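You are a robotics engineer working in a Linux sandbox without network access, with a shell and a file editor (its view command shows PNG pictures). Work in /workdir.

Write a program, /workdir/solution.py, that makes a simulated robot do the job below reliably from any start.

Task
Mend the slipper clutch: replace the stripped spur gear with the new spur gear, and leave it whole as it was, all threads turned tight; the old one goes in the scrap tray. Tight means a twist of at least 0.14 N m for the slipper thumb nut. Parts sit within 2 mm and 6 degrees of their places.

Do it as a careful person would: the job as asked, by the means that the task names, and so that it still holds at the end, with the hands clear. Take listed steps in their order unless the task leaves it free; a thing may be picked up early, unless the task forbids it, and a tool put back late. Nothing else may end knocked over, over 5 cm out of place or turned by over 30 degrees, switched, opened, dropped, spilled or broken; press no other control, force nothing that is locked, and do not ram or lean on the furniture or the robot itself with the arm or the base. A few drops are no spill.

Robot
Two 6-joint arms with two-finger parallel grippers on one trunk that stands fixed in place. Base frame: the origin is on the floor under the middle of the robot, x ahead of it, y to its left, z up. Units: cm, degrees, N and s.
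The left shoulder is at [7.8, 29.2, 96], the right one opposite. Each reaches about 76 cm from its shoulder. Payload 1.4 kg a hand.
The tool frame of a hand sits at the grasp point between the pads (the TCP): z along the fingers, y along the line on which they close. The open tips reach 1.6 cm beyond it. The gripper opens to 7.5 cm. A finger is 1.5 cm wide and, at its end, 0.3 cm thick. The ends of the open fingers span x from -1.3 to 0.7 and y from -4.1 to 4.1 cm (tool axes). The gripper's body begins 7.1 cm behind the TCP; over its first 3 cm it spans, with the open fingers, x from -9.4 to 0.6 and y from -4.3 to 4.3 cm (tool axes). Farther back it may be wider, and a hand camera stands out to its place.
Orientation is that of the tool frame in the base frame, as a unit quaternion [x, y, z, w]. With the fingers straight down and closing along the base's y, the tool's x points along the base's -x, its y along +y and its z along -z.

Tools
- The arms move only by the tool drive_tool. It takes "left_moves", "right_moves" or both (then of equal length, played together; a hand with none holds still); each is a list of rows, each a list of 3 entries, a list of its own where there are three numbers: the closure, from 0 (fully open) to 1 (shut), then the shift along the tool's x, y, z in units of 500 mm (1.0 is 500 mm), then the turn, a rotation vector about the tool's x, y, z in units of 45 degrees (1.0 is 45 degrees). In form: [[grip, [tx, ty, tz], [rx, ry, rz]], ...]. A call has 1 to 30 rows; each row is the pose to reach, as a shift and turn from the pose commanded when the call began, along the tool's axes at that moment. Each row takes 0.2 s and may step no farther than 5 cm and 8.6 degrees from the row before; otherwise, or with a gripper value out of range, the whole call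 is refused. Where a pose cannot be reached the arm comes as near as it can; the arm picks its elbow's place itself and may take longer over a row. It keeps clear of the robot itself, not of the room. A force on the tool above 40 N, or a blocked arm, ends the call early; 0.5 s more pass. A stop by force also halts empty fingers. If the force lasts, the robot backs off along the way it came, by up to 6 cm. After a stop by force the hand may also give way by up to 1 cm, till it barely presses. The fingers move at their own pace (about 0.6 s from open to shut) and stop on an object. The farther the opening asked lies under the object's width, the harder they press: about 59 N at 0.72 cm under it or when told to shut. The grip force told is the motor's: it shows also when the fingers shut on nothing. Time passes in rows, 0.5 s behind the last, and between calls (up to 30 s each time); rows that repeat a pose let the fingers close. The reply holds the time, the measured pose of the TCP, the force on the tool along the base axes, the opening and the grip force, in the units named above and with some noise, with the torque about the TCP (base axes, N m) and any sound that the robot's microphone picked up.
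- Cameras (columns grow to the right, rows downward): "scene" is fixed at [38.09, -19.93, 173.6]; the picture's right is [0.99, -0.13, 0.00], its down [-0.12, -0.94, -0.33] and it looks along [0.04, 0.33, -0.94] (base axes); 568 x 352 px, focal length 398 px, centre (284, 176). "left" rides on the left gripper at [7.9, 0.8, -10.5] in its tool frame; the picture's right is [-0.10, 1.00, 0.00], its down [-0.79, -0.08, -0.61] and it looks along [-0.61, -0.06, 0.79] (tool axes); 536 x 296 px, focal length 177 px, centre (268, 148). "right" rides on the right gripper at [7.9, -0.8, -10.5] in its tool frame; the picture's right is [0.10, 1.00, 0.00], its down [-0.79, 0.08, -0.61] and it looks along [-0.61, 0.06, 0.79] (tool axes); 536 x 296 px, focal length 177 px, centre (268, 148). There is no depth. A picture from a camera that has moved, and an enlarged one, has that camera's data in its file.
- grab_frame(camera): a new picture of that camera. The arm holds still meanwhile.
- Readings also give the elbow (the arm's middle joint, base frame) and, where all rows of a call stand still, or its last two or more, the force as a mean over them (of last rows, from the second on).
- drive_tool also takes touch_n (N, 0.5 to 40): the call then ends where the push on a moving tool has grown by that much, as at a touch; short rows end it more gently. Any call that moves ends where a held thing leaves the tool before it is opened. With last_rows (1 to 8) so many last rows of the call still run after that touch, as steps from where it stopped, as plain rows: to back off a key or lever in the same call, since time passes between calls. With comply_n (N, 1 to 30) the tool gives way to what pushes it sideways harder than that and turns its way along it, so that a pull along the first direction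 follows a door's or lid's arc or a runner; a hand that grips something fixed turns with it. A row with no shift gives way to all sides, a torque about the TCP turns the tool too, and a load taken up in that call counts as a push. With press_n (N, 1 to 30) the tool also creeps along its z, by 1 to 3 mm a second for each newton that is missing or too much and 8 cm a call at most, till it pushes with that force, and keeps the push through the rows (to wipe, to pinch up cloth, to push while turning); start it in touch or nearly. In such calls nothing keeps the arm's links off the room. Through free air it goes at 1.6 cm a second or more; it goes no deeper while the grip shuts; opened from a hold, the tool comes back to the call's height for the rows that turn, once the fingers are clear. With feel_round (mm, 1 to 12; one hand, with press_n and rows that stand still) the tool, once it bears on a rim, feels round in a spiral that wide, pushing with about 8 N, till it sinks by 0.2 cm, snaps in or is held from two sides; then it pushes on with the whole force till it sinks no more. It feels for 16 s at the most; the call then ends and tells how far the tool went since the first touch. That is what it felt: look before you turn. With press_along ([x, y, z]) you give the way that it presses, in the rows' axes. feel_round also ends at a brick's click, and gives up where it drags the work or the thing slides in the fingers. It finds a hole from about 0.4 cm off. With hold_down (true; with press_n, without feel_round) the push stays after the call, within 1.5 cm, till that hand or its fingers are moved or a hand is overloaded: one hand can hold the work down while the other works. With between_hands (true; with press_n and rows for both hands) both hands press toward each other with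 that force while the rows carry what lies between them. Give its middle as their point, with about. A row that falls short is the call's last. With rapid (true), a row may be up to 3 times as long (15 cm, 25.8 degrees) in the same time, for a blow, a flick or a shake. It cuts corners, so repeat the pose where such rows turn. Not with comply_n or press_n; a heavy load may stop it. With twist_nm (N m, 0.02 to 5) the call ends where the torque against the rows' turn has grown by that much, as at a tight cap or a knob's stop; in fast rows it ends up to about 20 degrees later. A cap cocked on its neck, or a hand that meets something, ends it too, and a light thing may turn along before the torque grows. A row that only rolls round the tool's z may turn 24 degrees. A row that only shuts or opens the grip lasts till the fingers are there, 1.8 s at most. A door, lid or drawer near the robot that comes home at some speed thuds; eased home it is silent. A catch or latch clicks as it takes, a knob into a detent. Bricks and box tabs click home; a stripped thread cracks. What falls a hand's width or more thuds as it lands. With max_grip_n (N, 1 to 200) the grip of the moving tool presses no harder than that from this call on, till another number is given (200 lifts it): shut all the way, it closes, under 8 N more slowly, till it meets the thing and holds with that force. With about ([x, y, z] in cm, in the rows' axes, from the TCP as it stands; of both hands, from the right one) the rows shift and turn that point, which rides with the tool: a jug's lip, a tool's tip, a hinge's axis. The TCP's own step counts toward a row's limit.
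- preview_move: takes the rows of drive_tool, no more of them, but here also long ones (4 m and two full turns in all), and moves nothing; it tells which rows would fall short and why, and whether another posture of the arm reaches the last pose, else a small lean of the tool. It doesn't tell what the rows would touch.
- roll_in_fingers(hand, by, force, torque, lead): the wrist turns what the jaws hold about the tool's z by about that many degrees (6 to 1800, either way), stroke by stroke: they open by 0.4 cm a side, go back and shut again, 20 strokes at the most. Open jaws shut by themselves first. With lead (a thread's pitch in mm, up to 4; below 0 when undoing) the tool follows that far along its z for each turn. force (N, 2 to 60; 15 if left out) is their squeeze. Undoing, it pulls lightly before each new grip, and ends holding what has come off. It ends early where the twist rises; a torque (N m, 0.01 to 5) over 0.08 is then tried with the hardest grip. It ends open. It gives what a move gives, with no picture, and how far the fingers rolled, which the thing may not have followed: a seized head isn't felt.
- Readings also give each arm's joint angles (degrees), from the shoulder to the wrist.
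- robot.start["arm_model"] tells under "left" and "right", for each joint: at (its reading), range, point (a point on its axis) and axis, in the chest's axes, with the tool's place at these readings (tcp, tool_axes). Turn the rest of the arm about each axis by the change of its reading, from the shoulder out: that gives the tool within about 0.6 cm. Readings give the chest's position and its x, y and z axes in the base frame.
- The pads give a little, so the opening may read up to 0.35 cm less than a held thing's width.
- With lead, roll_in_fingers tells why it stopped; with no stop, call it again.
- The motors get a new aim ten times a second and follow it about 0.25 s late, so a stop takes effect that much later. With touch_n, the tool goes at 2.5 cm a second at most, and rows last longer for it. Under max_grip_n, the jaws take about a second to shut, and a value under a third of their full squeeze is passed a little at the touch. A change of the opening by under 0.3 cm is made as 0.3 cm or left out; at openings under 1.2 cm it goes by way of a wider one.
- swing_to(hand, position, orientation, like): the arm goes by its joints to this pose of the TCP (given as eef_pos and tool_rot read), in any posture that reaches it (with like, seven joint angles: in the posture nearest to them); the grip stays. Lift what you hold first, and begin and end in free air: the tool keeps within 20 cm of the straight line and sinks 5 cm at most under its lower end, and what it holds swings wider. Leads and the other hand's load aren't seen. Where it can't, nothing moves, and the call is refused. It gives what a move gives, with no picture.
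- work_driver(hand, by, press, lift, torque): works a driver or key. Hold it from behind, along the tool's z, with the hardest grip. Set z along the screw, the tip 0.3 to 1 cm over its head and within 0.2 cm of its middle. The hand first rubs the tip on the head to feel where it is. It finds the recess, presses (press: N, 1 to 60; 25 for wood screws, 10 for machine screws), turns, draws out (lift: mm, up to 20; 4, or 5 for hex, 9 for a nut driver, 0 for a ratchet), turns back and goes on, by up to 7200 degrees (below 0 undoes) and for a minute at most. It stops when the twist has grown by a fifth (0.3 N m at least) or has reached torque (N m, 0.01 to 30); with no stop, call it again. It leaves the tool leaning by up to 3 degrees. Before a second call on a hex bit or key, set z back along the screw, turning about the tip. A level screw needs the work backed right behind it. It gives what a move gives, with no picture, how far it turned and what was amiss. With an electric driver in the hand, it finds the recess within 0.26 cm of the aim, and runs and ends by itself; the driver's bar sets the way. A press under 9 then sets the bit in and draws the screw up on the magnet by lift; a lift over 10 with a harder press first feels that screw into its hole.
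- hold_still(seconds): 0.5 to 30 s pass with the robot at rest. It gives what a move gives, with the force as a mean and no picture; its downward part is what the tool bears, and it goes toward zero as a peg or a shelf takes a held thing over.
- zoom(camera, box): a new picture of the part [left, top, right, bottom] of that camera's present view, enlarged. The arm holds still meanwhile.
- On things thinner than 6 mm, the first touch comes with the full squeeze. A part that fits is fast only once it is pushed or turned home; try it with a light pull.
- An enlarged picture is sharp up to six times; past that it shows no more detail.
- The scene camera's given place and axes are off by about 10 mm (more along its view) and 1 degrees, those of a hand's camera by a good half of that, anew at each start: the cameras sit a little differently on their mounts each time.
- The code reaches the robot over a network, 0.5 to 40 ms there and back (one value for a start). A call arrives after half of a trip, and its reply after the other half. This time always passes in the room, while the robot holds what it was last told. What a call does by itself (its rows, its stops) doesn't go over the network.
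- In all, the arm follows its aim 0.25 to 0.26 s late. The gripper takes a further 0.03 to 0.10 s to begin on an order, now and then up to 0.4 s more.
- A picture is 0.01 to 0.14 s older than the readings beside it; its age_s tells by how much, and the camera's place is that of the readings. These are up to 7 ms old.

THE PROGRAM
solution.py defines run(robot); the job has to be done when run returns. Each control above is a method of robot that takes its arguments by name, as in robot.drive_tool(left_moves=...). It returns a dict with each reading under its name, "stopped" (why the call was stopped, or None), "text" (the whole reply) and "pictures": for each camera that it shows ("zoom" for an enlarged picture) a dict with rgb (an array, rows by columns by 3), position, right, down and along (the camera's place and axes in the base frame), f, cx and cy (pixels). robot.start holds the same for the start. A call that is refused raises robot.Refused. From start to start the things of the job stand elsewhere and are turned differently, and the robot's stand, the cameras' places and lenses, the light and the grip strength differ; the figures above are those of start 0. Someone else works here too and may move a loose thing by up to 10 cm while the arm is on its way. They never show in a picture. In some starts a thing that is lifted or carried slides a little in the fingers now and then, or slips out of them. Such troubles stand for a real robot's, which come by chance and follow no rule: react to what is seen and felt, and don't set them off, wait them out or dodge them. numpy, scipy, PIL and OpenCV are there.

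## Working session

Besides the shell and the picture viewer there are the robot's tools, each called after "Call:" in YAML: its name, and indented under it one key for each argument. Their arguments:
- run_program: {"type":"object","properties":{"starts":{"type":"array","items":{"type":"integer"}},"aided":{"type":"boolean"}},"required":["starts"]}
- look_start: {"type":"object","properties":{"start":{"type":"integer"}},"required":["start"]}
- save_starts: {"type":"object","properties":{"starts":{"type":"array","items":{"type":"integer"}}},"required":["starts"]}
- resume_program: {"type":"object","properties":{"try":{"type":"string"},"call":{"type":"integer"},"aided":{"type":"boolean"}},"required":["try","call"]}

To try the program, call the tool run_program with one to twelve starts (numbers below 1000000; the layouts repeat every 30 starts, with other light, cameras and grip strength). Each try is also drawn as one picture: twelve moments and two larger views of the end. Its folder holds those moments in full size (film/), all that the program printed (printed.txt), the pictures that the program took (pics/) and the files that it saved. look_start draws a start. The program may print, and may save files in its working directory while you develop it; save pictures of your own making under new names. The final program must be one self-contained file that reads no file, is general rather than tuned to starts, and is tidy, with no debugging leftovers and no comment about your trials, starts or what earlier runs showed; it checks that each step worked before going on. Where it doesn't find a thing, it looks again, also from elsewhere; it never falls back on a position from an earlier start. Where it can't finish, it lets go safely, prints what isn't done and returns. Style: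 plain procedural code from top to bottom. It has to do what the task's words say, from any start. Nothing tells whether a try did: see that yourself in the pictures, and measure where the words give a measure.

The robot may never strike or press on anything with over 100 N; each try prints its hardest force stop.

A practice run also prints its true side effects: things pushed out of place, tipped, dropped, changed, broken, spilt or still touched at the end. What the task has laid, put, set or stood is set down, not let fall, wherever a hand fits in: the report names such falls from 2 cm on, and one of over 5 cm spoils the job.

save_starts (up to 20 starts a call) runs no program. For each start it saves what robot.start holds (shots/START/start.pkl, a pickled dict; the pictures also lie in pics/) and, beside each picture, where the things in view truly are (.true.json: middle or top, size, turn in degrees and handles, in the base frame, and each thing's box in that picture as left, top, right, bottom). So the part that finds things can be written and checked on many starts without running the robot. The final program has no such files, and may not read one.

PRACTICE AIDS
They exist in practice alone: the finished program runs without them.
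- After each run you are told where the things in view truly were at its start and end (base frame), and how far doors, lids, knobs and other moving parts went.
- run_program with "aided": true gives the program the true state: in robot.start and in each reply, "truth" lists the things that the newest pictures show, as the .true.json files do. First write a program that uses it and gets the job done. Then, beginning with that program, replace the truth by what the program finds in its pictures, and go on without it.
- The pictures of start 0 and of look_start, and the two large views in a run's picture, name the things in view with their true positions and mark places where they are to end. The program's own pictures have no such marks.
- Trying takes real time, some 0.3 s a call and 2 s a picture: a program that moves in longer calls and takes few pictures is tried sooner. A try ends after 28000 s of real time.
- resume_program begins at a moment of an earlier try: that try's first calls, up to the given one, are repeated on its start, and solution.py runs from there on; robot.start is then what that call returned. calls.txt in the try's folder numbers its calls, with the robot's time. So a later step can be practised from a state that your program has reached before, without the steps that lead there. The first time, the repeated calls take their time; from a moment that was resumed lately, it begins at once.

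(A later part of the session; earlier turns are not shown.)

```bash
        set_fingers(arm, OPENINGS[name])
        travel(arm, raised(tool, 3))
        if look_again(arm, name) < 0.6:
            shift = job["lying"][name][:3, 3] - pose[:3, 3]
            approach(arm, frame(shift) @ tool, 1.8, 0.2)
            close_on(arm, name, job["lying"].pop(name))
            move(arm, raised(true_pose(arm), 3), 0.8)
            check_hold(arm)
            return arm
    raise RuntimeError("the %s does not stay in one place" % name)


def set_down(arm, tool, opening):
    """Lower the held part until it rests, let go of it and see that it lies there."""
    name, hold = arm["holds"]
    goal = tool @ hold
    travel(arm, raised(tool, 2.2))
    locate(arm)
    check_hold(arm)
    tool = goal @ inv(arm["holds"][1])
    for depth in (0.15, 0.4):
        move(arm, raised(tool, -depth), 0.4)
        if held_part(arm)[2, 3] < goal[2, 3] + 0.12:
            break
    job["lying"][name] = held_part(arm)
    say("down", name, held_part(arm)[:3, 3], goal[:3, 3], truth(name))  #D
    let_go(arm, opening, 3)


def park(arm):
    """Stand the held part on a free place of the mat that the left hand can take it from."""
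    name, left = arm["holds"][0], job["left"]
    places = block_points(np.arange(-19, 15, 1.5), np.arange(-10.5, 11, 1.5), [0])
    radius = SOLIDS[name][0][0]
    room = np.minimum(obstacle_distance(places) - radius, np.min(MAT_HALF - np.abs(places[:, :2]), 1) - radius + 1.5)
    span = norm((carry(job["mat"], places) - left["points"][0])[:, :2], axis=1)
    cost = 3 * np.maximum(4 - room, 0) + 0.5 * np.abs(span - 40) + 0.2 * norm(places - SHAFT, axis=1)
    for place in places[np.argsort(cost + 99 * (room < 1.2))[:40]]:
        easy = frame(place) @ grip_pose(name, outward(left, place), 15)
        if in_sight(left, easy, place) and reaches(left, [easy]) and clearance(left, [easy], OPENINGS[name]) > 0.8:
            tools = placings(arm, arm["holds"], place)[:5]
            tool = first_usable(arm, tools, [WIDTHS[name], OPENINGS[name]], held=arm["holds"], rooms=[0.8])
            if tool is not None:
                set_down(arm, tool, OPENINGS[name])
                job["lying"][name] = frame(job["lying"][name][:3, 3] * [1, 1, 0])
                look_again(arm, name)
                return
    raise RuntimeError("no free place for the %s" % name)


def tray_placing(arm, hold):
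    middle = job["tray"][:3, 3] + [0, 0, TRAY_FLOOR]
    nearer = middle - yaw_matrix(outward(arm, middle))[:, 0] * 1.0
    for leans in ((0,), (5, 10), (15, 20)):
        tools = [tool for place in (middle, nearer) for tool in placings(arm, hold, place, leans)]
        tool = first_usable(arm, tools, [WIDTHS[hold[0]], 6.2], held=hold, rooms=(0.7, 0.35), rise=3.5)
        if tool is not None:
            return tool
    return None


def in_tray(pose):
    return np.all(np.abs(carry(inv(job["tray"]), pose[:3, 3])[:2]) < TRAY_HALF - 2.2)


def put_in_tray(arm):
    """Lay the held gear in the tray, or on the mat for the other hand if this one does not reach."""
    name = arm["holds"][0]
    for _ in range(3):
        tool, was = tray_placing(arm, arm["holds"]), job["tray"]
        if tool is None:
            park(arm)
            return
        travel(arm, raised(tool, 6))
        locate(arm)
        if not find_tray(wide_view(arm)):
            search("tray")
        if norm(job["tray"][:3, 3] - was[:3, 3]) < 0.6:
            set_down(arm, tool, 6.2)
            job["lying"][name] = frame([*job["lying"][name][:2, 3], job["tray"][2, 3] + TRAY_FLOOR])
            look_again(arm, name)
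            return
    raise RuntimeError("the tray does not stay in one place")
E
cat > src/i_clutch.py <<'E'

# ---------------------------------------------------------------- work on the shaft
# job["stack"] lists the parts on the shaft from below, job["shaft"] is the foot of its axis.

TIGHT_TWIST, SEATING_TWIST, TIGHTENING_GRIP = 0.26, 0.2, 40


def seat(name):
    return frame(job["shaft"] + [0, 0, LOOSE_NUT_SEAT if name == "nut" and job["nut loose"] else SEATS[name]])


def stacked(without=None):
    return [("shaft", frame(job["shaft"]))] + [(name, seat(name)) for name in job["stack"] if name != without]


def shaft_view(arm, height):
    locate(arm)
    distance = norm(job["shaft"] + [0, 0, height] - carry(true_pose(arm), arm["eye"][:3, 3]))
    return close_view(arm, job["shaft"] + [0, 0, height], np.clip(distance / 4.2, 2, 6))


def fit_on_shaft(arm, view, name, reach=40):
    """Where a part of the stack, or the shaft, stands in a view, or None if it is not there."""
    others = [thing for thing in stacked() if thing[0] != name] + ([(arm["holds"][0], held_part(arm))] if arm["holds"] else [])
    place = job["shaft"] if name == "shaft" else seat(name)[:3, 3]
    pose, share = fit_resting(view, name, place, reach, others)
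    say("on shaft", name, pose[:3, 3], round(share, 2), truth(name))  #D
    return pose[:3, 3] * [1, 1, 0] if share > 0.33 else None


def find_shaft(arm, view):
    """Measure where the shaft stands, by the widest part on it that shows well."""
    for name in ["plate"] * ("plate" in job["stack"]) + ["shaft"] + job["stack"][:1]:
        place = fit_on_shaft(arm, view, name)
        if place is not None and norm(place - job["shaft"]) < 1.5:
            job["shaft"] = place
            return
    raise RuntimeError("the shaft is not where it was")


def is_seated(arm, name):
    """Look whether a part sits on the shaft at its proper height."""
    view = shaft_view(arm, 8.8)
    find_shaft(arm, view)
    place = fit_on_shaft(arm, view, name, 25)
    return place is not None and norm(place - job["shaft"]) < 0.17


def over_shaft(tool):
    """A tool pose at the shaft, raised until the fingertips are well over its end."""
    return raised(tool, SHAFT_TIP + 1.8 - carry(tool, [0, 0, 1.6])[2])


def shaft_grip(arm, name, tilts):
    tools = grips(arm, name, seat(name), tilts)
    tool = first_usable(arm, tools, [WIDTHS[name], OPENINGS[name]], ["clutch"], rise=SHAFT_TIP + 1.8 - SEATS[name])
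    if tool is None:
        raise RuntimeError("the left hand cannot get at the %s" % name)
    return inv(seat(name)) @ tool


def take_off(name, tilts=(15, 22, 30)):
    """Lift the topmost part off the shaft."""
    arm = take_turn("left")
    grip = shaft_grip(arm, name, tilts)
    set_fingers(arm, OPENINGS[name])
    travel(arm, over_shaft(seat(name) @ grip))
    if not is_seated(arm, name):
        job["stack"].remove(name)
        raise RuntimeError("the %s is not on the shaft" % name)
    approach(arm, seat(name) @ grip, 1.5, 0.2)
    close_on(arm, name, seat(name), stacked(name))
    move(arm, raised(true_pose(arm), SHAFT_TIP + 1.2 - held_part(arm)[2, 3]), 0.6)
    job["stack"].remove(name)
    check_hold(arm)
    return arm


def thread_on(arm, grip):
    """Bring the held part's bore over the shaft's end and lower it until the shaft is in."""
    name = arm["holds"][0]
    depth = SHAFT_TIP - seat(name)[2, 3]

    def tool_at(height, aside=(0, 0, 0)):
        return frame(job["shaft"] + aside + [0, 0, SHAFT_TIP + height]) @ grip @ inv(arm["holds"][1])

    def is_in():
        locate(arm)
        say("plunge", held_part(arm)[:3, 3] - job["shaft"] - [0, 0, SHAFT_TIP], reading(arm, "wrist_force"), truth(name))  #D
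        return held_part(arm)[2, 3] < SHAFT_TIP - min(0.35, 0.55 * depth)

    for _ in range(4):
        travel(arm, tool_at(2.6))
        view = shaft_view(arm, 9.5)
        check_hold(arm)
        find_shaft(arm, view)
        trim = approach(arm, tool_at(0.45), 1.2, 0.09, looking=True)
        move(arm, tool_at(-0.7, trim), 0.25)
        if is_in():
            return trim
        shake(arm, tool_at(-0.5))
        if is_in():
            return trim
        move(arm, raised(true_pose(arm), 1.5), 0.6)
    raise RuntimeError("the %s does not go on the shaft" % name)


def put_on(arm, swing=0):
    """Slide the held part down the shaft to its seat; the fingers keep hold."""
    name, hold = arm["holds"]
    tools = placings(arm, arm["holds"], seat(name)[:3, 3])
    tool = first_usable(arm, tools, [WIDTHS[name], OPENINGS[name]], ["clutch"], rise=SHAFT_TIP + 2.6 - SEATS[name])
    if tool is None:
        raise RuntimeError("the left hand cannot bring the %s to the shaft" % name)
    upright = frame(rotation=(tool @ hold)[:3, :3])
    trim = thread_on(arm, upright)
    job["stack"].append(name)
    goal = seat(name) @ upright @ inv(arm["holds"][1])
    move(arm, frame(trim - [0, 0, 0.2]) @ goal, 0.4)
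    if held_part(arm)[2, 3] > seat(name)[2, 3] + 0.25:
        shake(arm, raised(goal, -0.2), 1.0)
    say("seated", name, held_part(arm)[:3, 3], truth(name), truth("trans"))  #D


# ---------------------------------------------------------------- turning the nut

def plan_strokes(arm):
    """The headings between which the hand can swing about the shaft, and its tilt."""
    middle = outward(arm, job["shaft"])
    for half, tilt in ((72, 15), (72, 20), (60, 15), (60, 22), (48, 25), (36, 25)):
        tools = [seat("nut") @ grip_pose("nut", middle + swing, tilt) for swing in np.linspace(-half, half, 7)]
        way = tools + [over_shaft(tools[0]), over_shaft(tools[-1])]
        if reaches(arm, way) and clearance(arm, way, OPENINGS["nut"], ["clutch"]) > 0.8 and body_allows(arm, tools):
            return middle - half, middle + half, tilt
    raise RuntimeError("the left hand cannot swing about the nut")


def heading_of(arm):
    return wrap(bearing(true_pose(arm)[:, 1]) - 90, 360)


def swing(arm, centre, end, tilt, step=7.5, **options):
    """Swing the hand about the nut's axis to this heading, shifting to this centre on the way."""
    start, begin = true_pose(arm), heading_of(arm)
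    offset = start[:3, 3] - (frame(centre) @ grip_pose("nut", begin, tilt))[:3, 3]
    shares = np.cumsum([0.5] + [1] * int(abs(end - begin) / step) + [0.5])
    stopped = follow(arm, [frame(centre + offset * (1 - share)) @ grip_pose("nut", begin + share * (end - begin), tilt)
                           for share in shares / shares[-1]], **options)
    return heading_of(arm) - begin, stopped


def nut_centre(arm, tilt):
    """The point of the nut's axis about which the hand now stands."""
    return true_pose(arm)[:3, 3] - grip_pose("nut", heading_of(arm), tilt)[:3, 3]


def swing_back(arm, height, end, tilt, trim):
    """Swing the open fingers back for the next stroke; the trim learns by how much they miss."""
    centre = job["shaft"] + [0, 0, height]
    set_fingers(arm, OPENINGS["nut"])
    swing(arm, centre + trim, end, tilt)
    miss = centre - nut_centre(arm, tilt)
    trim[:] = np.clip(trim + 0.6 * miss, -0.6, 0.6)
    say("back", miss, truth("nut"), truth("trans"))  #D


def grip_nut(arm, force):
    set_fingers(arm, 0, max_grip_n=force)
    if abs(finger_gap(arm) - WIDTHS["nut"]) > 0.3:
        raise RuntimeError("the fingers missed the nut")


def stroke(arm, end, tilt, press, **options):
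    """Turn the gripped nut to this heading, following its thread."""
    height = nut_centre(arm, tilt)[2] + (end - heading_of(arm)) / 3600 - press
    return swing(arm, job["shaft"] + [0, 0, height], end, tilt, **options)


def come_to_nut(arm, heading, tilt):
    grip = grip_pose("nut", heading, tilt)
    set_fingers(arm, OPENINGS["nut"])
    travel(arm, over_shaft(seat("nut") @ grip))
    find_shaft(arm, shaft_view(arm, 8.8))
    approach(arm, raised(seat("nut") @ grip, -0.1), 1.5, 0.25)


def undo_nut():
    """Turn the nut anticlockwise, stroke by stroke, until it sits loose on the shaft's end."""
    arm = take_turn("left")
    first, last, tilt = plan_strokes(arm)
    come_to_nut(arm, first, tilt)
    trim, needed = np.zeros(3), 3600 * (LOOSE_NUT_SEAT - SEATS["nut"]) + 220
    while job["undone"] < needed:
        grip_nut(arm, TIGHTENING_GRIP if job["undone"] < 90 else CARRYING_GRIP + 4)
        job["undone"] += stroke(arm, last, tilt, 0.05)[0]
        height = min(SEATS["nut"] + job["undone"] / 3600, LOOSE_NUT_SEAT) - 0.15
        swing_back(arm, height, first if job["undone"] < needed else (first + last) / 2, tilt, trim)
    move(arm, over_shaft(true_pose(arm)), 1.0)
    job["nut loose"] = True
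    if not is_seated(arm, "nut"):
        job.update({"nut loose": False, "undone": needed - 720})
        raise RuntimeError("the nut has not come up to the shaft's end")


def twist(arm):
    return float(reading(arm, "torque")[2])


def screw_down(arm):
    """Turn the nut clockwise until it bears on the spring, then tighten it to a measured twist."""
    first, last, tilt = plan_strokes(arm)
    if not arm["holds"]:
        come_to_nut(arm, last, tilt)
    arm["holds"] = None
    trim, turned = np.zeros(3), 0
    while turned < 3600:
        grip_nut(arm, CARRYING_GRIP + 4 if turned < 1500 else TIGHTENING_GRIP)
        angle, stopped = stroke(arm, first, tilt, 0.2 if turned < 700 else 0.05, twist_nm=SEATING_TWIST)
        turned -= angle
        say("stroke", round(turned), stopped, twist(arm), reading(arm, "wrist_force"), truth("nut"))  #D
        swing_back(arm, max(LOOSE_NUT_SEAT - turned / 3600, SEATS["nut"]) - 0.15, last, tilt, trim)
        if stopped:
            grip_nut(arm, TIGHTENING_GRIP)
            angle, stopped = stroke(arm, last - 45, tilt, 0.05, step=1.6, twist_nm=TIGHT_TWIST)
            turned -= angle
            say("tighten", round(angle), stopped, twist(arm), truth("nut"), truth("trans"))  #D
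            if stopped:
                break
            swing_back(arm, SEATS["nut"], last, tilt, trim)
    set_fingers(arm, OPENINGS["nut"])
    move(arm, over_shaft(true_pose(arm)), 1.0)
    job["nut loose"] = False
    if not (stopped and is_seated(arm, "nut")):
        raise RuntimeError("the nut is not tight on its seat")
E
cat > src/j_run.py <<'E'

# ---------------------------------------------------------------- the job

def holder(name):
    return next((job[side] for side in ("left", "right") if job[side]["holds"] and job[side]["holds"][0] == name), None)


def remove(name):
    """Take a part off the shaft and stand it on the mat."""
    if name == "nut" and not job["nut loose"]:
        undo_nut()
    if name in job["stack"] and not holder(name):
        take_off(name)
    if holder(name):
        park(holder(name))
    elif name not in job["lying"]:
        search(name)


def scrap(name):
    """Take the stripped gear off the shaft and lay it in the tray."""
    for _ in range(3):
        if name in job["stack"] and not holder(name):
            left = job["left"]
            tilts = [tilt for tilt in (15, 22, 30)
                     if any(reaches(left, [tool]) for tool in placings(left, (name, inv(grip_pose(name, 0, tilt))), job["tray"][:3, 3] + [0, 0, 3.5])[:8])]
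            take_off(name, (tilts + [30])[:1] + [22, 15])
        put_in_tray(holder(name) or pick_up(name))
        if in_tray(job["lying"][name]):
            return
    raise RuntimeError("the %s is not in the tray" % name)


def fit(name):
    """Put a part on the shaft; the nut is screwed tight."""
    arm = job["left"]
    if name not in job["stack"]:
        if (holder(name) or pick_up(name)) is not arm:
            park(job["right"])
            pick_up(name)
        put_on(arm)
    if name == "nut":
        screw_down(arm)
        return
    arm["holds"] = None
    set_fingers(arm, OPENINGS[name])
    move(arm, over_shaft(true_pose(arm)), 0.8)
    if not is_seated(arm, name):
        job["stack"].remove(name)
        raise RuntimeError("the %s is not on its seat" % name)


STEPS = [(remove, "nut", "take off the thumb nut"), (remove, "spring", "take off the spring"),
         (remove, "plate", "take off the outer plate"), (scrap, "old gear", "put the stripped gear in the scrap tray"),
         (fit, "new gear", "put on the new gear"), (fit, "plate", "put the outer plate back"),
         (fit, "spring", "put the spring back"), (fit, "nut", "screw the thumb nut tight")]


def back_off():
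    """After a setback: open empty fingers and rise clear of the work."""
    arm = job[job["working"]]
    if not arm["holds"]:
        set_fingers(arm, max(finger_gap(arm), arm["opening"], 3.6))
    move(arm, raised(true_pose(arm), 3), 0.8)


def run(robot):
    job.update({"robot": robot, "readings": dict(robot.start), "mat": frame([0, 0, MAT_HEIGHT]), "lying": {},
                "shaft": SHAFT, "stack": ["old gear", "plate", "spring", "nut"], "nut loose": False, "undone": 0,
                "working": "left"})
    job.update(left=make_arm("left"), right=make_arm("right"))
    survey()
    for step, name, words in STEPS:
        say("=====", words)  #D
        step(name)
    travel(job["left"], rest_pose(job["left"]))
E
cat >> dev/harness.py <<'E'
NAMES={'nut':'thumb nut','spring':'slipper spring','plate':'outer slipper','old gear':'stripped','new gear':'new spur','shaft':'inner slipper','trans':'transmission','tray':'scrap tray'}
def truth(name):
    T=[t for t in job['readings'].get('truth',[]) if 'centre' in t]
    B=[t for t in T if t['name']=='repair board']
    if B: job['tmat']=frame([*B[0]['centre'][:2],76.6],yaw_matrix(-45))
    for t in T:
        if NAMES[name] in t['name'] and 'tmat' in job: return f"<{name} {np.round(carry(inv(job['tmat']),t['centre']),2).tolist()} y{t['yaw']:.0f} t{t['tilt']:.0f}>"
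    return ''
E
echo "def truth(name): return ''" >> dev/lib.py
python3 - <<'E'
s=open('/workdir/src/g_find.py').read()
s=s.replace('''    for level in (0, TABLE):
        place = on_level(view, pixel, level + half) - [0, 0, half]
        outside = np.max(np.abs(place[:2]) - MAT_HALF)
        if (outside < 0.5 if level == 0 else outside > SOLIDS[name][0][0] - 0.5):
            guesses.append(frame(place))
''','''    for level in [0, TABLE] + ([job["tray"][2, 3] + TRAY_FLOOR] if "tray" in job else []):
        place = on_level(view, pixel, level + half) - [0, 0, half]
        if np.abs(floor_distance(place + ring_outline(0.5, 0, 4)[0])).min() < 0.05:
            guesses.append(frame(place))
''')
open('/workdir/src/g_find.py','w').write(s)
E
python3 build.py dev && python3 -m pyflakes solution.py 2>/dev/null | head
```

```text
1682 lines
```

Call:
run_program:
  starts: [3]
  aided: true

```text
start 3: the program ran to its end; ended at 688 s after 387 calls; force stops 0; side effects: none; picture: runs/019_start3/film.png
truly, at the start (base frame, cm): new spur gear middle [31.5, 10.0, 77.0], turned -51.0 degrees; outer slipper plate middle [41.5, 16.8, 84.5], turned -45.0 degrees; slipper thumb nut middle [41.5, 16.8, 86.9], turned -45.0 degrees; stripped spur gear middle [41.5, 16.8, 83.5], turned -45.0 degrees; scrap tray top [53.5, 7.6, 77.0], turned -45.0 degrees; transmission middle [39.8, 18.5, 81.9], turned -45.0 degrees; repair board middle [40.8, 16.1, 76.2], turned -45.0 degrees; slipper leaflet middle [62.9, 37.4, 88.3], turned -52.0 degrees; scrap tray middle [53.5, 7.6, 77.8], turned -45.0 degrees
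truly, at the end (base frame, cm): new spur gear middle [41.5, 16.7, 83.5], turned -43.0 degrees; outer slipper plate middle [41.6, 16.8, 84.5], turned -47.0 degrees; slipper spring middle [41.6, 16.8, 85.7], turned -31.0 degrees; slipper thumb nut middle [41.5, 16.8, 86.9], turned -25.0 degrees; stripped spur gear middle [53.6, 7.4, 77.4], turned -25.0 degrees; scrap tray top [53.5, 7.6, 77.0], turned -45.0 degrees; transmission middle [39.8, 18.5, 81.9], turned -45.0 degrees; repair board middle [40.8, 16.1, 76.2], turned -45.0 degrees; slipper leaflet middle [62.9, 37.4, 88.3], turned -52.0 degrees; scrap tray middle [53.5, 7.6, 77.8], turned -45.0 degrees
```

```bash
cd /workdir; wc -l src/*; grep -v 'locate left \[' runs/019_start3/notes.txt | cut -c1-190
```

```text
    7 src/_head.py
   49 src/a_geom.py
  215 src/b_arm.py
  217 src/c_vision.py
   89 src/d_look.py
  118 src/e_parts.py
  174 src/f_room.py
  256 src/g_find.py
  205 src/h_handle.py
  234 src/i_clutch.py
   76 src/j_run.py
 1640 total
[6] t=7.6 eye left [ 0.596  0.203 -1.435  0.001 -0.015 -0.003] 0.9928571428571429
[8] t=7.6 mat [39.838 14.019 76.6  ] -41.295160983711064 0.47005208333333337
[13] t=11.1 tray [15.912  3.037 -5.   ] 0.6863905325443788
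[14] t=11.1 loose new gear [ -2.301 -10.898   0.   ] 0.0 0.99 <new gear [-2.26, -10.89, 0.4] y-51 t0>
[14] t=11.1 ===== take off the thumb nut
[19] t=16.2 on shaft plate [0.045 0.936 7.3  ] 0.72 <plate [-0.0, 0.99, 7.9] y-45 t0>
[20] t=18.1 approach 0 [0.027 0.105 0.156]
[24] t=29.9 back [0.204 0.048 0.319] <nut [-0.0, 0.99, 10.4] y98 t0> <trans [-2.4, 0.99, 5.3] y-45 t0>
[28] t=41.9 back [0.095 0.012 0.171] <nut [0.07, 0.92, 10.4] y-119 t0> <trans [-2.33, 0.92, 5.3] y-45 t0>
[32] t=54.3 back [-0.058  0.028 -0.007] <nut [0.0, 0.99, 10.5] y23 t0> <trans [-2.4, 0.99, 5.3] y-45 t0>
[36] t=66.3 back [ 0.021 -0.021  0.052] <nut [0.0, 0.99, 10.5] y166 t0> <trans [-2.4, 0.99, 5.3] y-45 t0>
[40] t=78.3 back [ 0.031 -0.032 -0.006] <nut [0.0, 0.99, 10.5] y-54 t0> <trans [-2.4, 0.99, 5.3] y-45 t0>
[44] t=90.5 back [0.005 0.076 0.022] <nut [0.0, 0.99, 10.6] y87 t0> <trans [-2.4, 0.99, 5.3] y-45 t0>
[48] t=102.5 back [ 0.007 -0.028 -0.078] <nut [0.0, 0.99, 10.6] y-134 t0> <trans [-2.4, 0.99, 5.3] y-45 t0>
[52] t=114.5 back [-0.011  0.035 -0.003] <nut [0.0, 0.99, 10.6] y9 t0> <trans [-2.47, 1.06, 5.3] y-45 t0>
[56] t=126.6 back [-0.062 -0.07   0.092] <nut [0.0, 0.99, 10.7] y153 t0> <trans [-2.47, 1.06, 5.3] y-45 t0>
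[60] t=138.5 back [ 0.102  0.062 -0.034] <nut [0.0, 0.99, 10.7] y-64 t0> <trans [-2.47, 1.06, 5.3] y-45 t0>
[64] t=150.7 back [-0.022 -0.055  0.073] <nut [0.0, 0.99, 10.8] y80 t0> <trans [-2.47, 1.06, 5.3] y-45 t0>
[68] t=162.7 back [ 0.025 -0.045 -0.024] <nut [0.0, 0.99, 10.8] y-136 t0> <trans [-2.47, 1.06, 5.3] y-45 t0>
[72] t=174.7 back [ 0.013  0.077 -0.017] <nut [0.0, 0.99, 10.8] y8 t0> <trans [-2.47, 1.06, 5.3] y-45 t0>
[76] t=186.8 back [0.013 0.022 0.073] <nut [0.0, 0.99, 10.9] y152 t0> <trans [-2.4, 0.99, 5.3] y-45 t0>
[80] t=199.0 back [-0.029 -0.01  -0.114] <nut [0.0, 0.99, 10.9] y-64 t0> <trans [-2.4, 0.99, 5.3] y-45 t0>
[84] t=210.9 back [-0.046 -0.039 -0.013] <nut [0.07, 1.06, 10.9] y80 t0> <trans [-2.4, 0.99, 5.3] y-45 t0>
[88] t=222.9 back [0.019 0.11  0.044] <nut [0.07, 1.06, 10.9] y-136 t0> <trans [-2.4, 0.99, 5.3] y-45 t0>
[92] t=232.9 back [ 0.025 -0.144 -0.231] <nut [0.07, 1.06, 10.9] y8 t0> <trans [-2.4, 0.99, 5.3] y-45 t0>
[95] t=234.2 on shaft plate [0.098 1.009 7.3  ] 0.65 <plate [0.0, 0.99, 7.9] y-44 t0>
[95] t=234.2 on shaft nut [ 0.03   1.013 10.37 ] 0.78 <nut [0.07, 1.06, 10.9] y8 t0>
[100] t=236.2 on shaft plate [0.094 1.017 7.3  ] 0.73 <plate [0.0, 0.99, 7.9] y-44 t0>
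[100] t=236.2 on shaft nut [ 0.032  1.013 10.37 ] 0.83 <nut [0.07, 1.06, 10.9] y8 t0>
[101] t=237.9 approach 0 [-0.035  0.14   0.184]
[103] t=240.8 approach 1 [ 0.032 -0.132 -0.065]
[104] t=242.7 closed nut 1.96 <nut [0.0, 0.99, 10.9] y7 t0>
[106] t=242.7 grip fit [-0.089 -0.015 -0.   ] 0.9230769230769231
[108] t=244.4 hold nut [0.138 0.    1.723] slid 0.017 tipped 0.5 0.89 [-0.163  0.93  11.864] <nut [-0.21, 0.92, 12.3] y7 t0>
[112] t=248.7 hold nut [0.138 0.    1.723] slid 0.014 tipped 0.2 0.89 [3.67  8.703 2.2  ] <nut [3.68, 8.77, 2.7] y17 t0>
[113] t=251.2 down nut [3.544 8.941 0.072] [3.5 9.  0. ] <nut [3.46, 8.98, 0.6] y17 t0>
[117] t=253.4 loose nut [3.51  8.971 0.   ] 0.0 0.92 <nut [3.46, 8.98, 0.5] y17 t0>
[117] t=253.4 ===== take off the spring
[122] t=258.0 on shaft plate [0.092 1.015 7.3  ] 0.68 <plate [0.0, 0.99, 7.9] y-44 t0>
[122] t=258.0 on shaft spring [0.122 1.002 8.45 ] 0.66 <spring [0.07, 1.06, 9.1] y-44 t0>
[123] t=260.8 approach 0 [-0.05  -0.004  0.069]
[124] t=262.7 closed spring 1.06 <spring [0.07, 1.06, 9.1] y-45 t0>
[126] t=262.7 grip fit [-0.006 -0.011  0.   ] 0.5148514851485149
[128] t=265.3 hold spring [ 0.088 -0.     1.763] slid 0.014 tipped 1.2 0.73 [-0.155  1.125 11.643] <spring [-0.14, 0.99, 12.3] y-45 t0>
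[132] t=269.1 hold spring [ 0.088 -0.     1.763] slid 0.072 tipped 0.8 0.73 [-3.78   8.79   2.137] <spring [-3.75, 8.84, 2.7] y-41 t0>
[133] t=271.7 down spring [-4.093  8.98  -0.025] [-4.  9.  0.] <spring [-3.96, 8.91, 0.7] y-40 t1>
[137] t=274.2 loose spring [-3.953  8.858  0.   ] 0.0 0.76 <spring [-3.96, 8.91, 0.6] y-40 t0>
[137] t=274.2 ===== take off the outer plate
[142] t=279.1 on shaft plate [0.081 1.033 7.3  ] 0.63 <plate [0.07, 1.06, 7.9] y-44 t0>
[142] t=279.1 on shaft plate [0.082 1.034 7.3  ] 0.65 <plate [0.07, 1.06, 7.9] y-44 t0>
[143] t=281.7 approach 0 [-0.134  0.158  0.079]
[145] t=284.6 approach 1 [ 0.109 -0.021  0.086]
[146] t=286.3 closed plate 1.72 <plate [0.0, 0.99, 7.9] y-45 t0>
[148] t=286.3 grip fit [-0.003  0.017 -0.   ] 0.5590062111801242
[150] t=288.9 hold plate [0.052 0.    2.136] slid 0.027 tipped 1.6 0.67 [-0.114  0.924 11.673] <plate [-0.21, 0.92, 12.2] y-45 t0>
[154] t=293.3 hold plate [0.052 0.    2.136] slid 0.012 tipped 0.7 0.88 [12.386 -7.267  1.933] <plate [12.3, -7.21, 2.5] y-65 t0>
[155] t=295.5 down plate [12.332 -7.618  0.01 ] [12.5 -7.5  0. ] <plate [12.23, -7.42, 0.6] y-65 t0>
[159] t=297.9 loose plate [12.351 -7.522 -0.   ] 0.0 0.6 <plate [12.23, -7.42, 0.6] y-66 t0>
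[159] t=297.9 ===== put the stripped gear in the scrap tray
[164] t=302.7 on shaft shaft [0.006 0.984 0.   ] 0.71 
[164] t=302.7 on shaft old gear [0.004 0.949 6.5  ] 0.58 <old gear [0.0, 0.99, 6.9] y-45 t0>
[165] t=305.7 approach 0 [0.037 0.081 0.081]
[166] t=307.4 closed old gear 5.24 <old gear [0.0, 0.99, 6.9] y-44 t0>
[168] t=307.4 grip fit [-0.035 -0.002  0.   ] 0.6212121212121212
[170] t=310.5 hold old gear [0.027 0.    1.563] slid 0.017 tipped 0.1 0.66 [-0.147  0.889 11.73 ] <old gear [-0.14, 0.99, 12.0] y-45 t1>
[174] t=314.7 tray [15.198  3.054  1.   ] 0.7967867652907022
[178] t=316.3 tray [15.169  3.132  0.   ] 0.7742852501624431
[181] t=317.8 hold old gear [0.027 0.    1.563] slid 0.016 tipped 0.3 0.71 [15.094  3.046  2.645] <old gear [15.13, 3.11, 3.0] y-25 t0>
[182] t=320.1 down old gear [15.165  2.906  0.475] [15.198  3.054  0.4  ] <old gear [15.13, 2.97, 0.9] y-25 t0>
[186] t=322.3 loose old gear [15.095  2.854  0.4  ] 0.0 0.64 <old gear [15.13, 2.97, 0.8] y-25 t0>
[186] t=322.3 ===== put on the new gear
[191] t=328.9 loose new gear [ -2.316 -10.908   0.001] 0.0 0.98 <new gear [-2.33, -10.82, 0.4] y-50 t0>
[192] t=331.3 approach 0 [0.004 0.203 0.111]
[194] t=334.2 approach 1 [ 0.046 -0.094  0.071]
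[195] t=335.9 closed new gear 5.22 <new gear [-2.33, -10.68, 0.4] y-50 t0>
[197] t=335.9 grip fit [0.013 0.006 0.001] 0.926605504587156
[199] t=337.7 hold new gear [-0.109  0.     1.765] slid 0.01 tipped 0.3 0.95 [ -2.544 -10.702   2.761] <new gear [-2.55, -10.61, 3.0] y-50 t0>
[204] t=341.4 hold new gear [-0.109  0.     1.765] slid 0.012 tipped 0.3 0.91 [-0.049  0.839 12.944] <new gear [-0.07, 0.92, 13.3] y-42 t1>
[204] t=341.4 on shaft shaft [0.003 0.986 0.   ] 0.66 <shaft [0.0, 0.99, 6.1] y-45 t0>
[206] t=343.1 approach 0 [ 0.097 -0.022  0.181]
[209] t=345.8 approach 1 [-0.061 -0.086  0.146]
[212] t=348.4 approach 2 [ 0.079 -0.043 -0.125]
[215] t=351.1 approach 3 [-0.022 -0.001 -0.044]
[217] t=353.1 plunge [ 0.037 -0.055 -0.656] [0.6 1.6 1.2] <new gear [0.0, 0.99, 10.5] y-41 t0>
[218] t=355.9 seated new gear [0.055 0.943 6.497] <new gear [0.0, 0.99, 6.9] y-42 t0> <trans [-2.4, 0.99, 5.3] y-45 t0>
[222] t=359.1 on shaft shaft [ 0.01   0.991 -0.   ] 0.67 
[222] t=359.1 on shaft new gear [0.009 0.953 6.501] 0.9 <new gear [0.0, 0.99, 6.9] y-42 t0>
[222] t=359.1 ===== put the outer plate back
[227] t=365.9 loose plate [12.357 -7.514 -0.   ] 0.0 0.57 <plate [12.23, -7.42, 0.6] y-66 t0>
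[228] t=368.1 approach 0 [ 0.071  0.021 -0.042]
[229] t=369.9 closed plate 1.72 <plate [12.23, -7.42, 0.6] y-66 t0>
[231] t=369.9 grip fit [ 0.038 -0.011 -0.   ] 0.7471910112359551
[233] t=371.7 hold plate [ 0.043 -0.     2.159] slid 0.018 tipped 0.8 0.88 [12.045 -7.376  2.483] <plate [11.88, -7.5, 2.9] y-66 t1>
[238] t=375.3 hold plate [ 0.043 -0.     2.159] slid 0.032 tipped 1.7 0.75 [ 0.236  0.773 13.159] <plate [0.07, 0.78, 13.8] y-46 t0>
[238] t=375.3 on shaft shaft [ 0.01   0.991 -0.   ] 0.73 
[240] t=377.2 approach 0 [ 0.1    0.061 -0.008]
[243] t=379.9 approach 1 [0.032 0.022 0.225]
[246] t=382.6 approach 2 [0.017 0.005 0.099]
[248] t=384.4 plunge [ 0.123  0.029 -0.508] [-0.6 -0.9  1.8] <plate [0.0, 0.99, 10.8] y-46 t0>
[249] t=386.9 seated plate [0.137 0.958 7.26 ] <plate [0.0, 0.99, 7.9] y-46 t0> <trans [-2.4, 0.99, 5.3] y-45 t0>
[253] t=390.0 on shaft plate [0.004 0.982 7.3  ] 0.68 <plate [0.0, 0.99, 7.9] y-46 t0>
[253] t=390.0 on shaft plate [0.004 0.982 7.3  ] 0.67 <plate [0.0, 0.99, 7.9] y-46 t0>
[253] t=390.0 ===== put the spring back
[258] t=394.6 loose spring [-3.902  8.872  0.   ] 0.0 0.72 <spring [-3.96, 8.91, 0.6] y-40 t0>
[259] t=397.1 approach 0 [0.021 0.026 0.182]
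[261] t=400.0 approach 1 [-0.005  0.084 -0.08 ]
[262] t=401.9 closed spring 1.08 <spring [-3.96, 8.77, 0.6] y-39 t0>
[264] t=401.9 grip fit [-0.066  0.017  0.   ] 0.5955882352941176
[266] t=403.8 hold spring [-0.029  0.     1.873] slid 0.013 tipped 1.4 0.8 [-4.32   8.688  2.851] <spring [-4.17, 8.56, 3.4] y-39 t0>
[271] t=407.1 hold spring [-0.029  0.     1.873] slid 0.018 tipped 1.8 0.67 [-0.043  0.938 13.188] <spring [0.0, 0.99, 13.8] y-29 t0>
[271] t=407.1 on shaft plate [0.03  0.999 7.3  ] 0.72 <plate [0.0, 0.99, 7.9] y-46 t0>
[273] t=409.2 approach 0 [-0.055  0.109  0.05 ]
[276] t=411.9 approach 1 [0.112 0.023 0.173]
[279] t=414.6 approach 2 [-0.025 -0.021 -0.037]
[281] t=416.3 plunge [ 0.04  -0.013 -0.666] [ 0.4 -0.6  2.1] <spring [0.07, 1.06, 10.7] y-29 t1>
[282] t=418.3 seated spring [-0.004  1.05   8.494] <spring [0.0, 1.13, 9.2] y-29 t1> <trans [-2.4, 0.99, 5.3] y-45 t0>
[286] t=421.1 on shaft plate [0.04  0.985 7.3  ] 0.68 <plate [0.0, 0.99, 7.9] y-46 t0>
[286] t=421.1 on shaft spring [0.049 1.064 8.45 ] 0.7 <spring [0.0, 1.13, 9.1] y-29 t0>
[286] t=421.1 ===== screw the thumb nut tight
[291] t=425.6 loose nut [3.499 8.964 0.   ] 0.0 0.92 <nut [3.46, 8.98, 0.5] y17 t0>
[292] t=427.8 approach 0 [0.043 0.003 0.172]
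[293] t=429.7 closed nut 1.96 <nut [3.46, 8.98, 0.6] y17 t0>
[295] t=429.7 grip fit [-0.008  0.014 -0.   ] 0.956989247311828
[297] t=431.5 hold nut [-0.037  0.     1.753] slid 0.016 tipped 0.1 0.97 [3.252 8.877 2.719] <nut [3.25, 8.91, 3.1] y17 t1>
[302] t=434.6 hold nut [-0.037  0.     1.753] slid 0.024 tipped 0.4 0.91 [ 0.111  1.194 13.28 ] <nut [0.14, 1.27, 13.8] y8 t0>
[302] t=434.6 on shaft plate [0.029 0.997 7.3  ] 0.68 <plate [0.0, 0.99, 7.9] y-46 t0>
[304] t=436.4 approach 0 [0.056 0.096 0.139]
[307] t=439.1 approach 1 [-0.09   0.026  0.164]
[310] t=441.8 approach 2 [-0.011 -0.087 -0.071]
[312] t=443.6 plunge [-0.017 -0.005 -0.328] [ 0.4 -1.3  4.6] <nut [0.0, 0.99, 10.9] y8 t0>
[313] t=444.5 seated nut [ 0.016  1.053 10.526] <nut [0.07, 1.06, 10.9] y8 t0> <trans [-2.4, 0.99, 5.4] y-45 t0>
[316] t=448.8 stroke 74 None 0.03 [-4.   1.4  2.2] <nut [0.0, 0.99, 10.9] y-66 t0>
[318] t=454.5 back [0.083 0.111 0.374] <nut [0.0, 0.99, 10.9] y-66 t0> <trans [-2.4, 0.99, 5.3] y-45 t0>
[320] t=465.1 stroke 218 None 0.08 [-4.5  0.2  1.4] <nut [0.0, 0.99, 10.9] y152 t0>
[322] t=470.8 back [0.097 0.078 0.134] <nut [0.0, 0.99, 10.9] y152 t0> <trans [-2.47, 1.06, 5.3] y-45 t0>
[324] t=481.1 stroke 362 None 0.05 [-4.7 -0.9  1.8] <nut [-0.07, 1.06, 10.8] y9 t0>
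[326] t=486.7 back [0.094 0.018 0.138] <nut [-0.07, 1.06, 10.8] y8 t0> <trans [-2.47, 1.06, 5.3] y-45 t0>
[328] t=495.0 stroke 506 None 0.07 [-4.9 -0.4  1.2] <nut [-0.07, 1.06, 10.8] y-135 t0>
[330] t=500.6 back [-0.035  0.017 -0.014] <nut [-0.07, 1.06, 10.8] y-135 t0> <trans [-2.47, 1.06, 5.3] y-45 t0>
[332] t=509.7 stroke 650 None 0.08 [-8.   0.2  2.5] <nut [-0.07, 1.06, 10.8] y81 t0>
[334] t=515.5 back [ 0.024  0.031 -0.03 ] <nut [-0.07, 1.06, 10.8] y81 t0> <trans [-2.47, 1.06, 5.3] y-45 t0>
[336] t=525.4 stroke 794 None 0.04 [-3.8  0.3  1.8] <nut [-0.07, 1.06, 10.7] y-63 t0>
[338] t=531.0 back [-0.006 -0.027  0.075] <nut [-0.07, 1.06, 10.7] y-63 t0> <trans [-2.47, 1.06, 5.3] y-45 t0>
[340] t=540.1 stroke 938 None 0.04 [-3.3  0.1  1.1] <nut [-0.07, 1.06, 10.7] y153 t0>
[342] t=545.8 back [ 0.051  0.003 -0.008] <nut [-0.07, 1.06, 10.7] y153 t0> <trans [-2.47, 1.06, 5.3] y-45 t0>
[344] t=554.4 stroke 1082 None 0.03 [-4.6 -0.6  0.5] <nut [-0.0, 0.99, 10.6] y9 t0>
[346] t=560.1 back [-0.065 -0.124  0.029] <nut [-0.0, 0.99, 10.6] y9 t0> <trans [-2.4, 0.99, 5.3] y-45 t0>
[348] t=569.1 stroke 1226 None 0.11 [-4.9 -0.5  1.2] <nut [-0.0, 0.99, 10.6] y-135 t0>
[350] t=574.8 back [ 0.045  0.039 -0.094] <nut [-0.0, 0.99, 10.6] y-134 t0> <trans [-2.4, 0.99, 5.3] y-45 t0>
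[352] t=584.6 stroke 1369 None 0.06 [-3.6  0.   1.4] <nut [-0.0, 0.99, 10.6] y82 t0>
[354] t=590.3 back [-0.072 -0.02  -0.028] <nut [-0.0, 0.99, 10.6] y80 t0> <trans [-2.4, 0.99, 5.3] y-45 t0>
[356] t=600.4 stroke 1513 None 0.04 [-5.  -0.4  1. ] <nut [-0.0, 0.99, 10.5] y-64 t0>
[358] t=606.0 back [-0.039 -0.008  0.006] <nut [-0.0, 0.99, 10.5] y-64 t0> <trans [-2.4, 0.99, 5.3] y-45 t0>
[360] t=614.6 stroke 1657 None 0.08 [-4.9  0.1  1.2] <nut [0.07, 1.06, 10.5] y152 t0>
[362] t=620.3 back [0.044 0.062 0.024] <nut [-0.0, 0.99, 10.5] y153 t0> <trans [-2.4, 0.99, 5.3] y-45 t0>
[364] t=629.4 stroke 1801 None 0.07 [-7.9  2.2  1.3] <nut [0.07, 1.06, 10.5] y8 t0>
[366] t=635.2 back [-0.015 -0.09  -0.006] <nut [-0.0, 0.99, 10.4] y8 t0> <trans [-2.4, 0.99, 5.3] y-45 t0>
[368] t=644.8 stroke 1945 None 0.06 [-7.1 -0.2  0.2] <nut [-0.0, 0.99, 10.4] y-136 t0>
[370] t=650.4 back [0.019 0.142 0.024] <nut [-0.0, 0.99, 10.4] y-136 t0> <trans [-2.4, 0.99, 5.3] y-45 t0>
[372] t=659.9 stroke 2089 None 0.07 [-7.5  0.8 -0.1] <nut [0.07, 1.06, 10.4] y81 t0>
[374] t=665.5 back [-0.092 -0.041 -0.095] <nut [-0.0, 0.99, 10.4] y81 t0> <trans [-2.4, 0.99, 5.3] y-45 t0>
[376] t=673.7 STOPPED stopped in row 16 (left hand): the torque grew by the amount asked; the commanded pose is now the measured one
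[376] t=673.7 stroke 2195 stopped in row 16 (left hand): the torque grew by the amount asked; the commanded pose is now the measured one -0.03 [ 1.  -1.  -1.4] <nut [-0.0, 0.99, 10.3] y-24 t
[379] t=678.9 back [ 0.07   0.021 -0.011] <nut [-0.0, 0.99, 10.3] y-24 t0> <trans [-2.4, 0.99, 5.3] y-45 t0>
[381] t=681.3 STOPPED stopped in row 3 (left hand): the torque grew by the amount asked; the commanded pose is now the measured one
[381] t=681.3 tighten -1 stopped in row 3 (left hand): the torque grew by the amount asked; the commanded pose is now the measured one 0.01 <nut [-0.0, 0.99, 10.3] y-25 t0> <trans [-2.4, 0.9
[386] t=684.5 on shaft plate [0.007 1.079 7.3  ] 0.63 <plate [0.07, 1.06, 7.9] y-47 t0>
[386] t=684.5 on shaft nut [-0.011  1.044  9.75 ] 0.76 <nut [-0.0, 0.99, 10.3] y-25 t0>
```

View /workdir/runs/019_start3/film.png

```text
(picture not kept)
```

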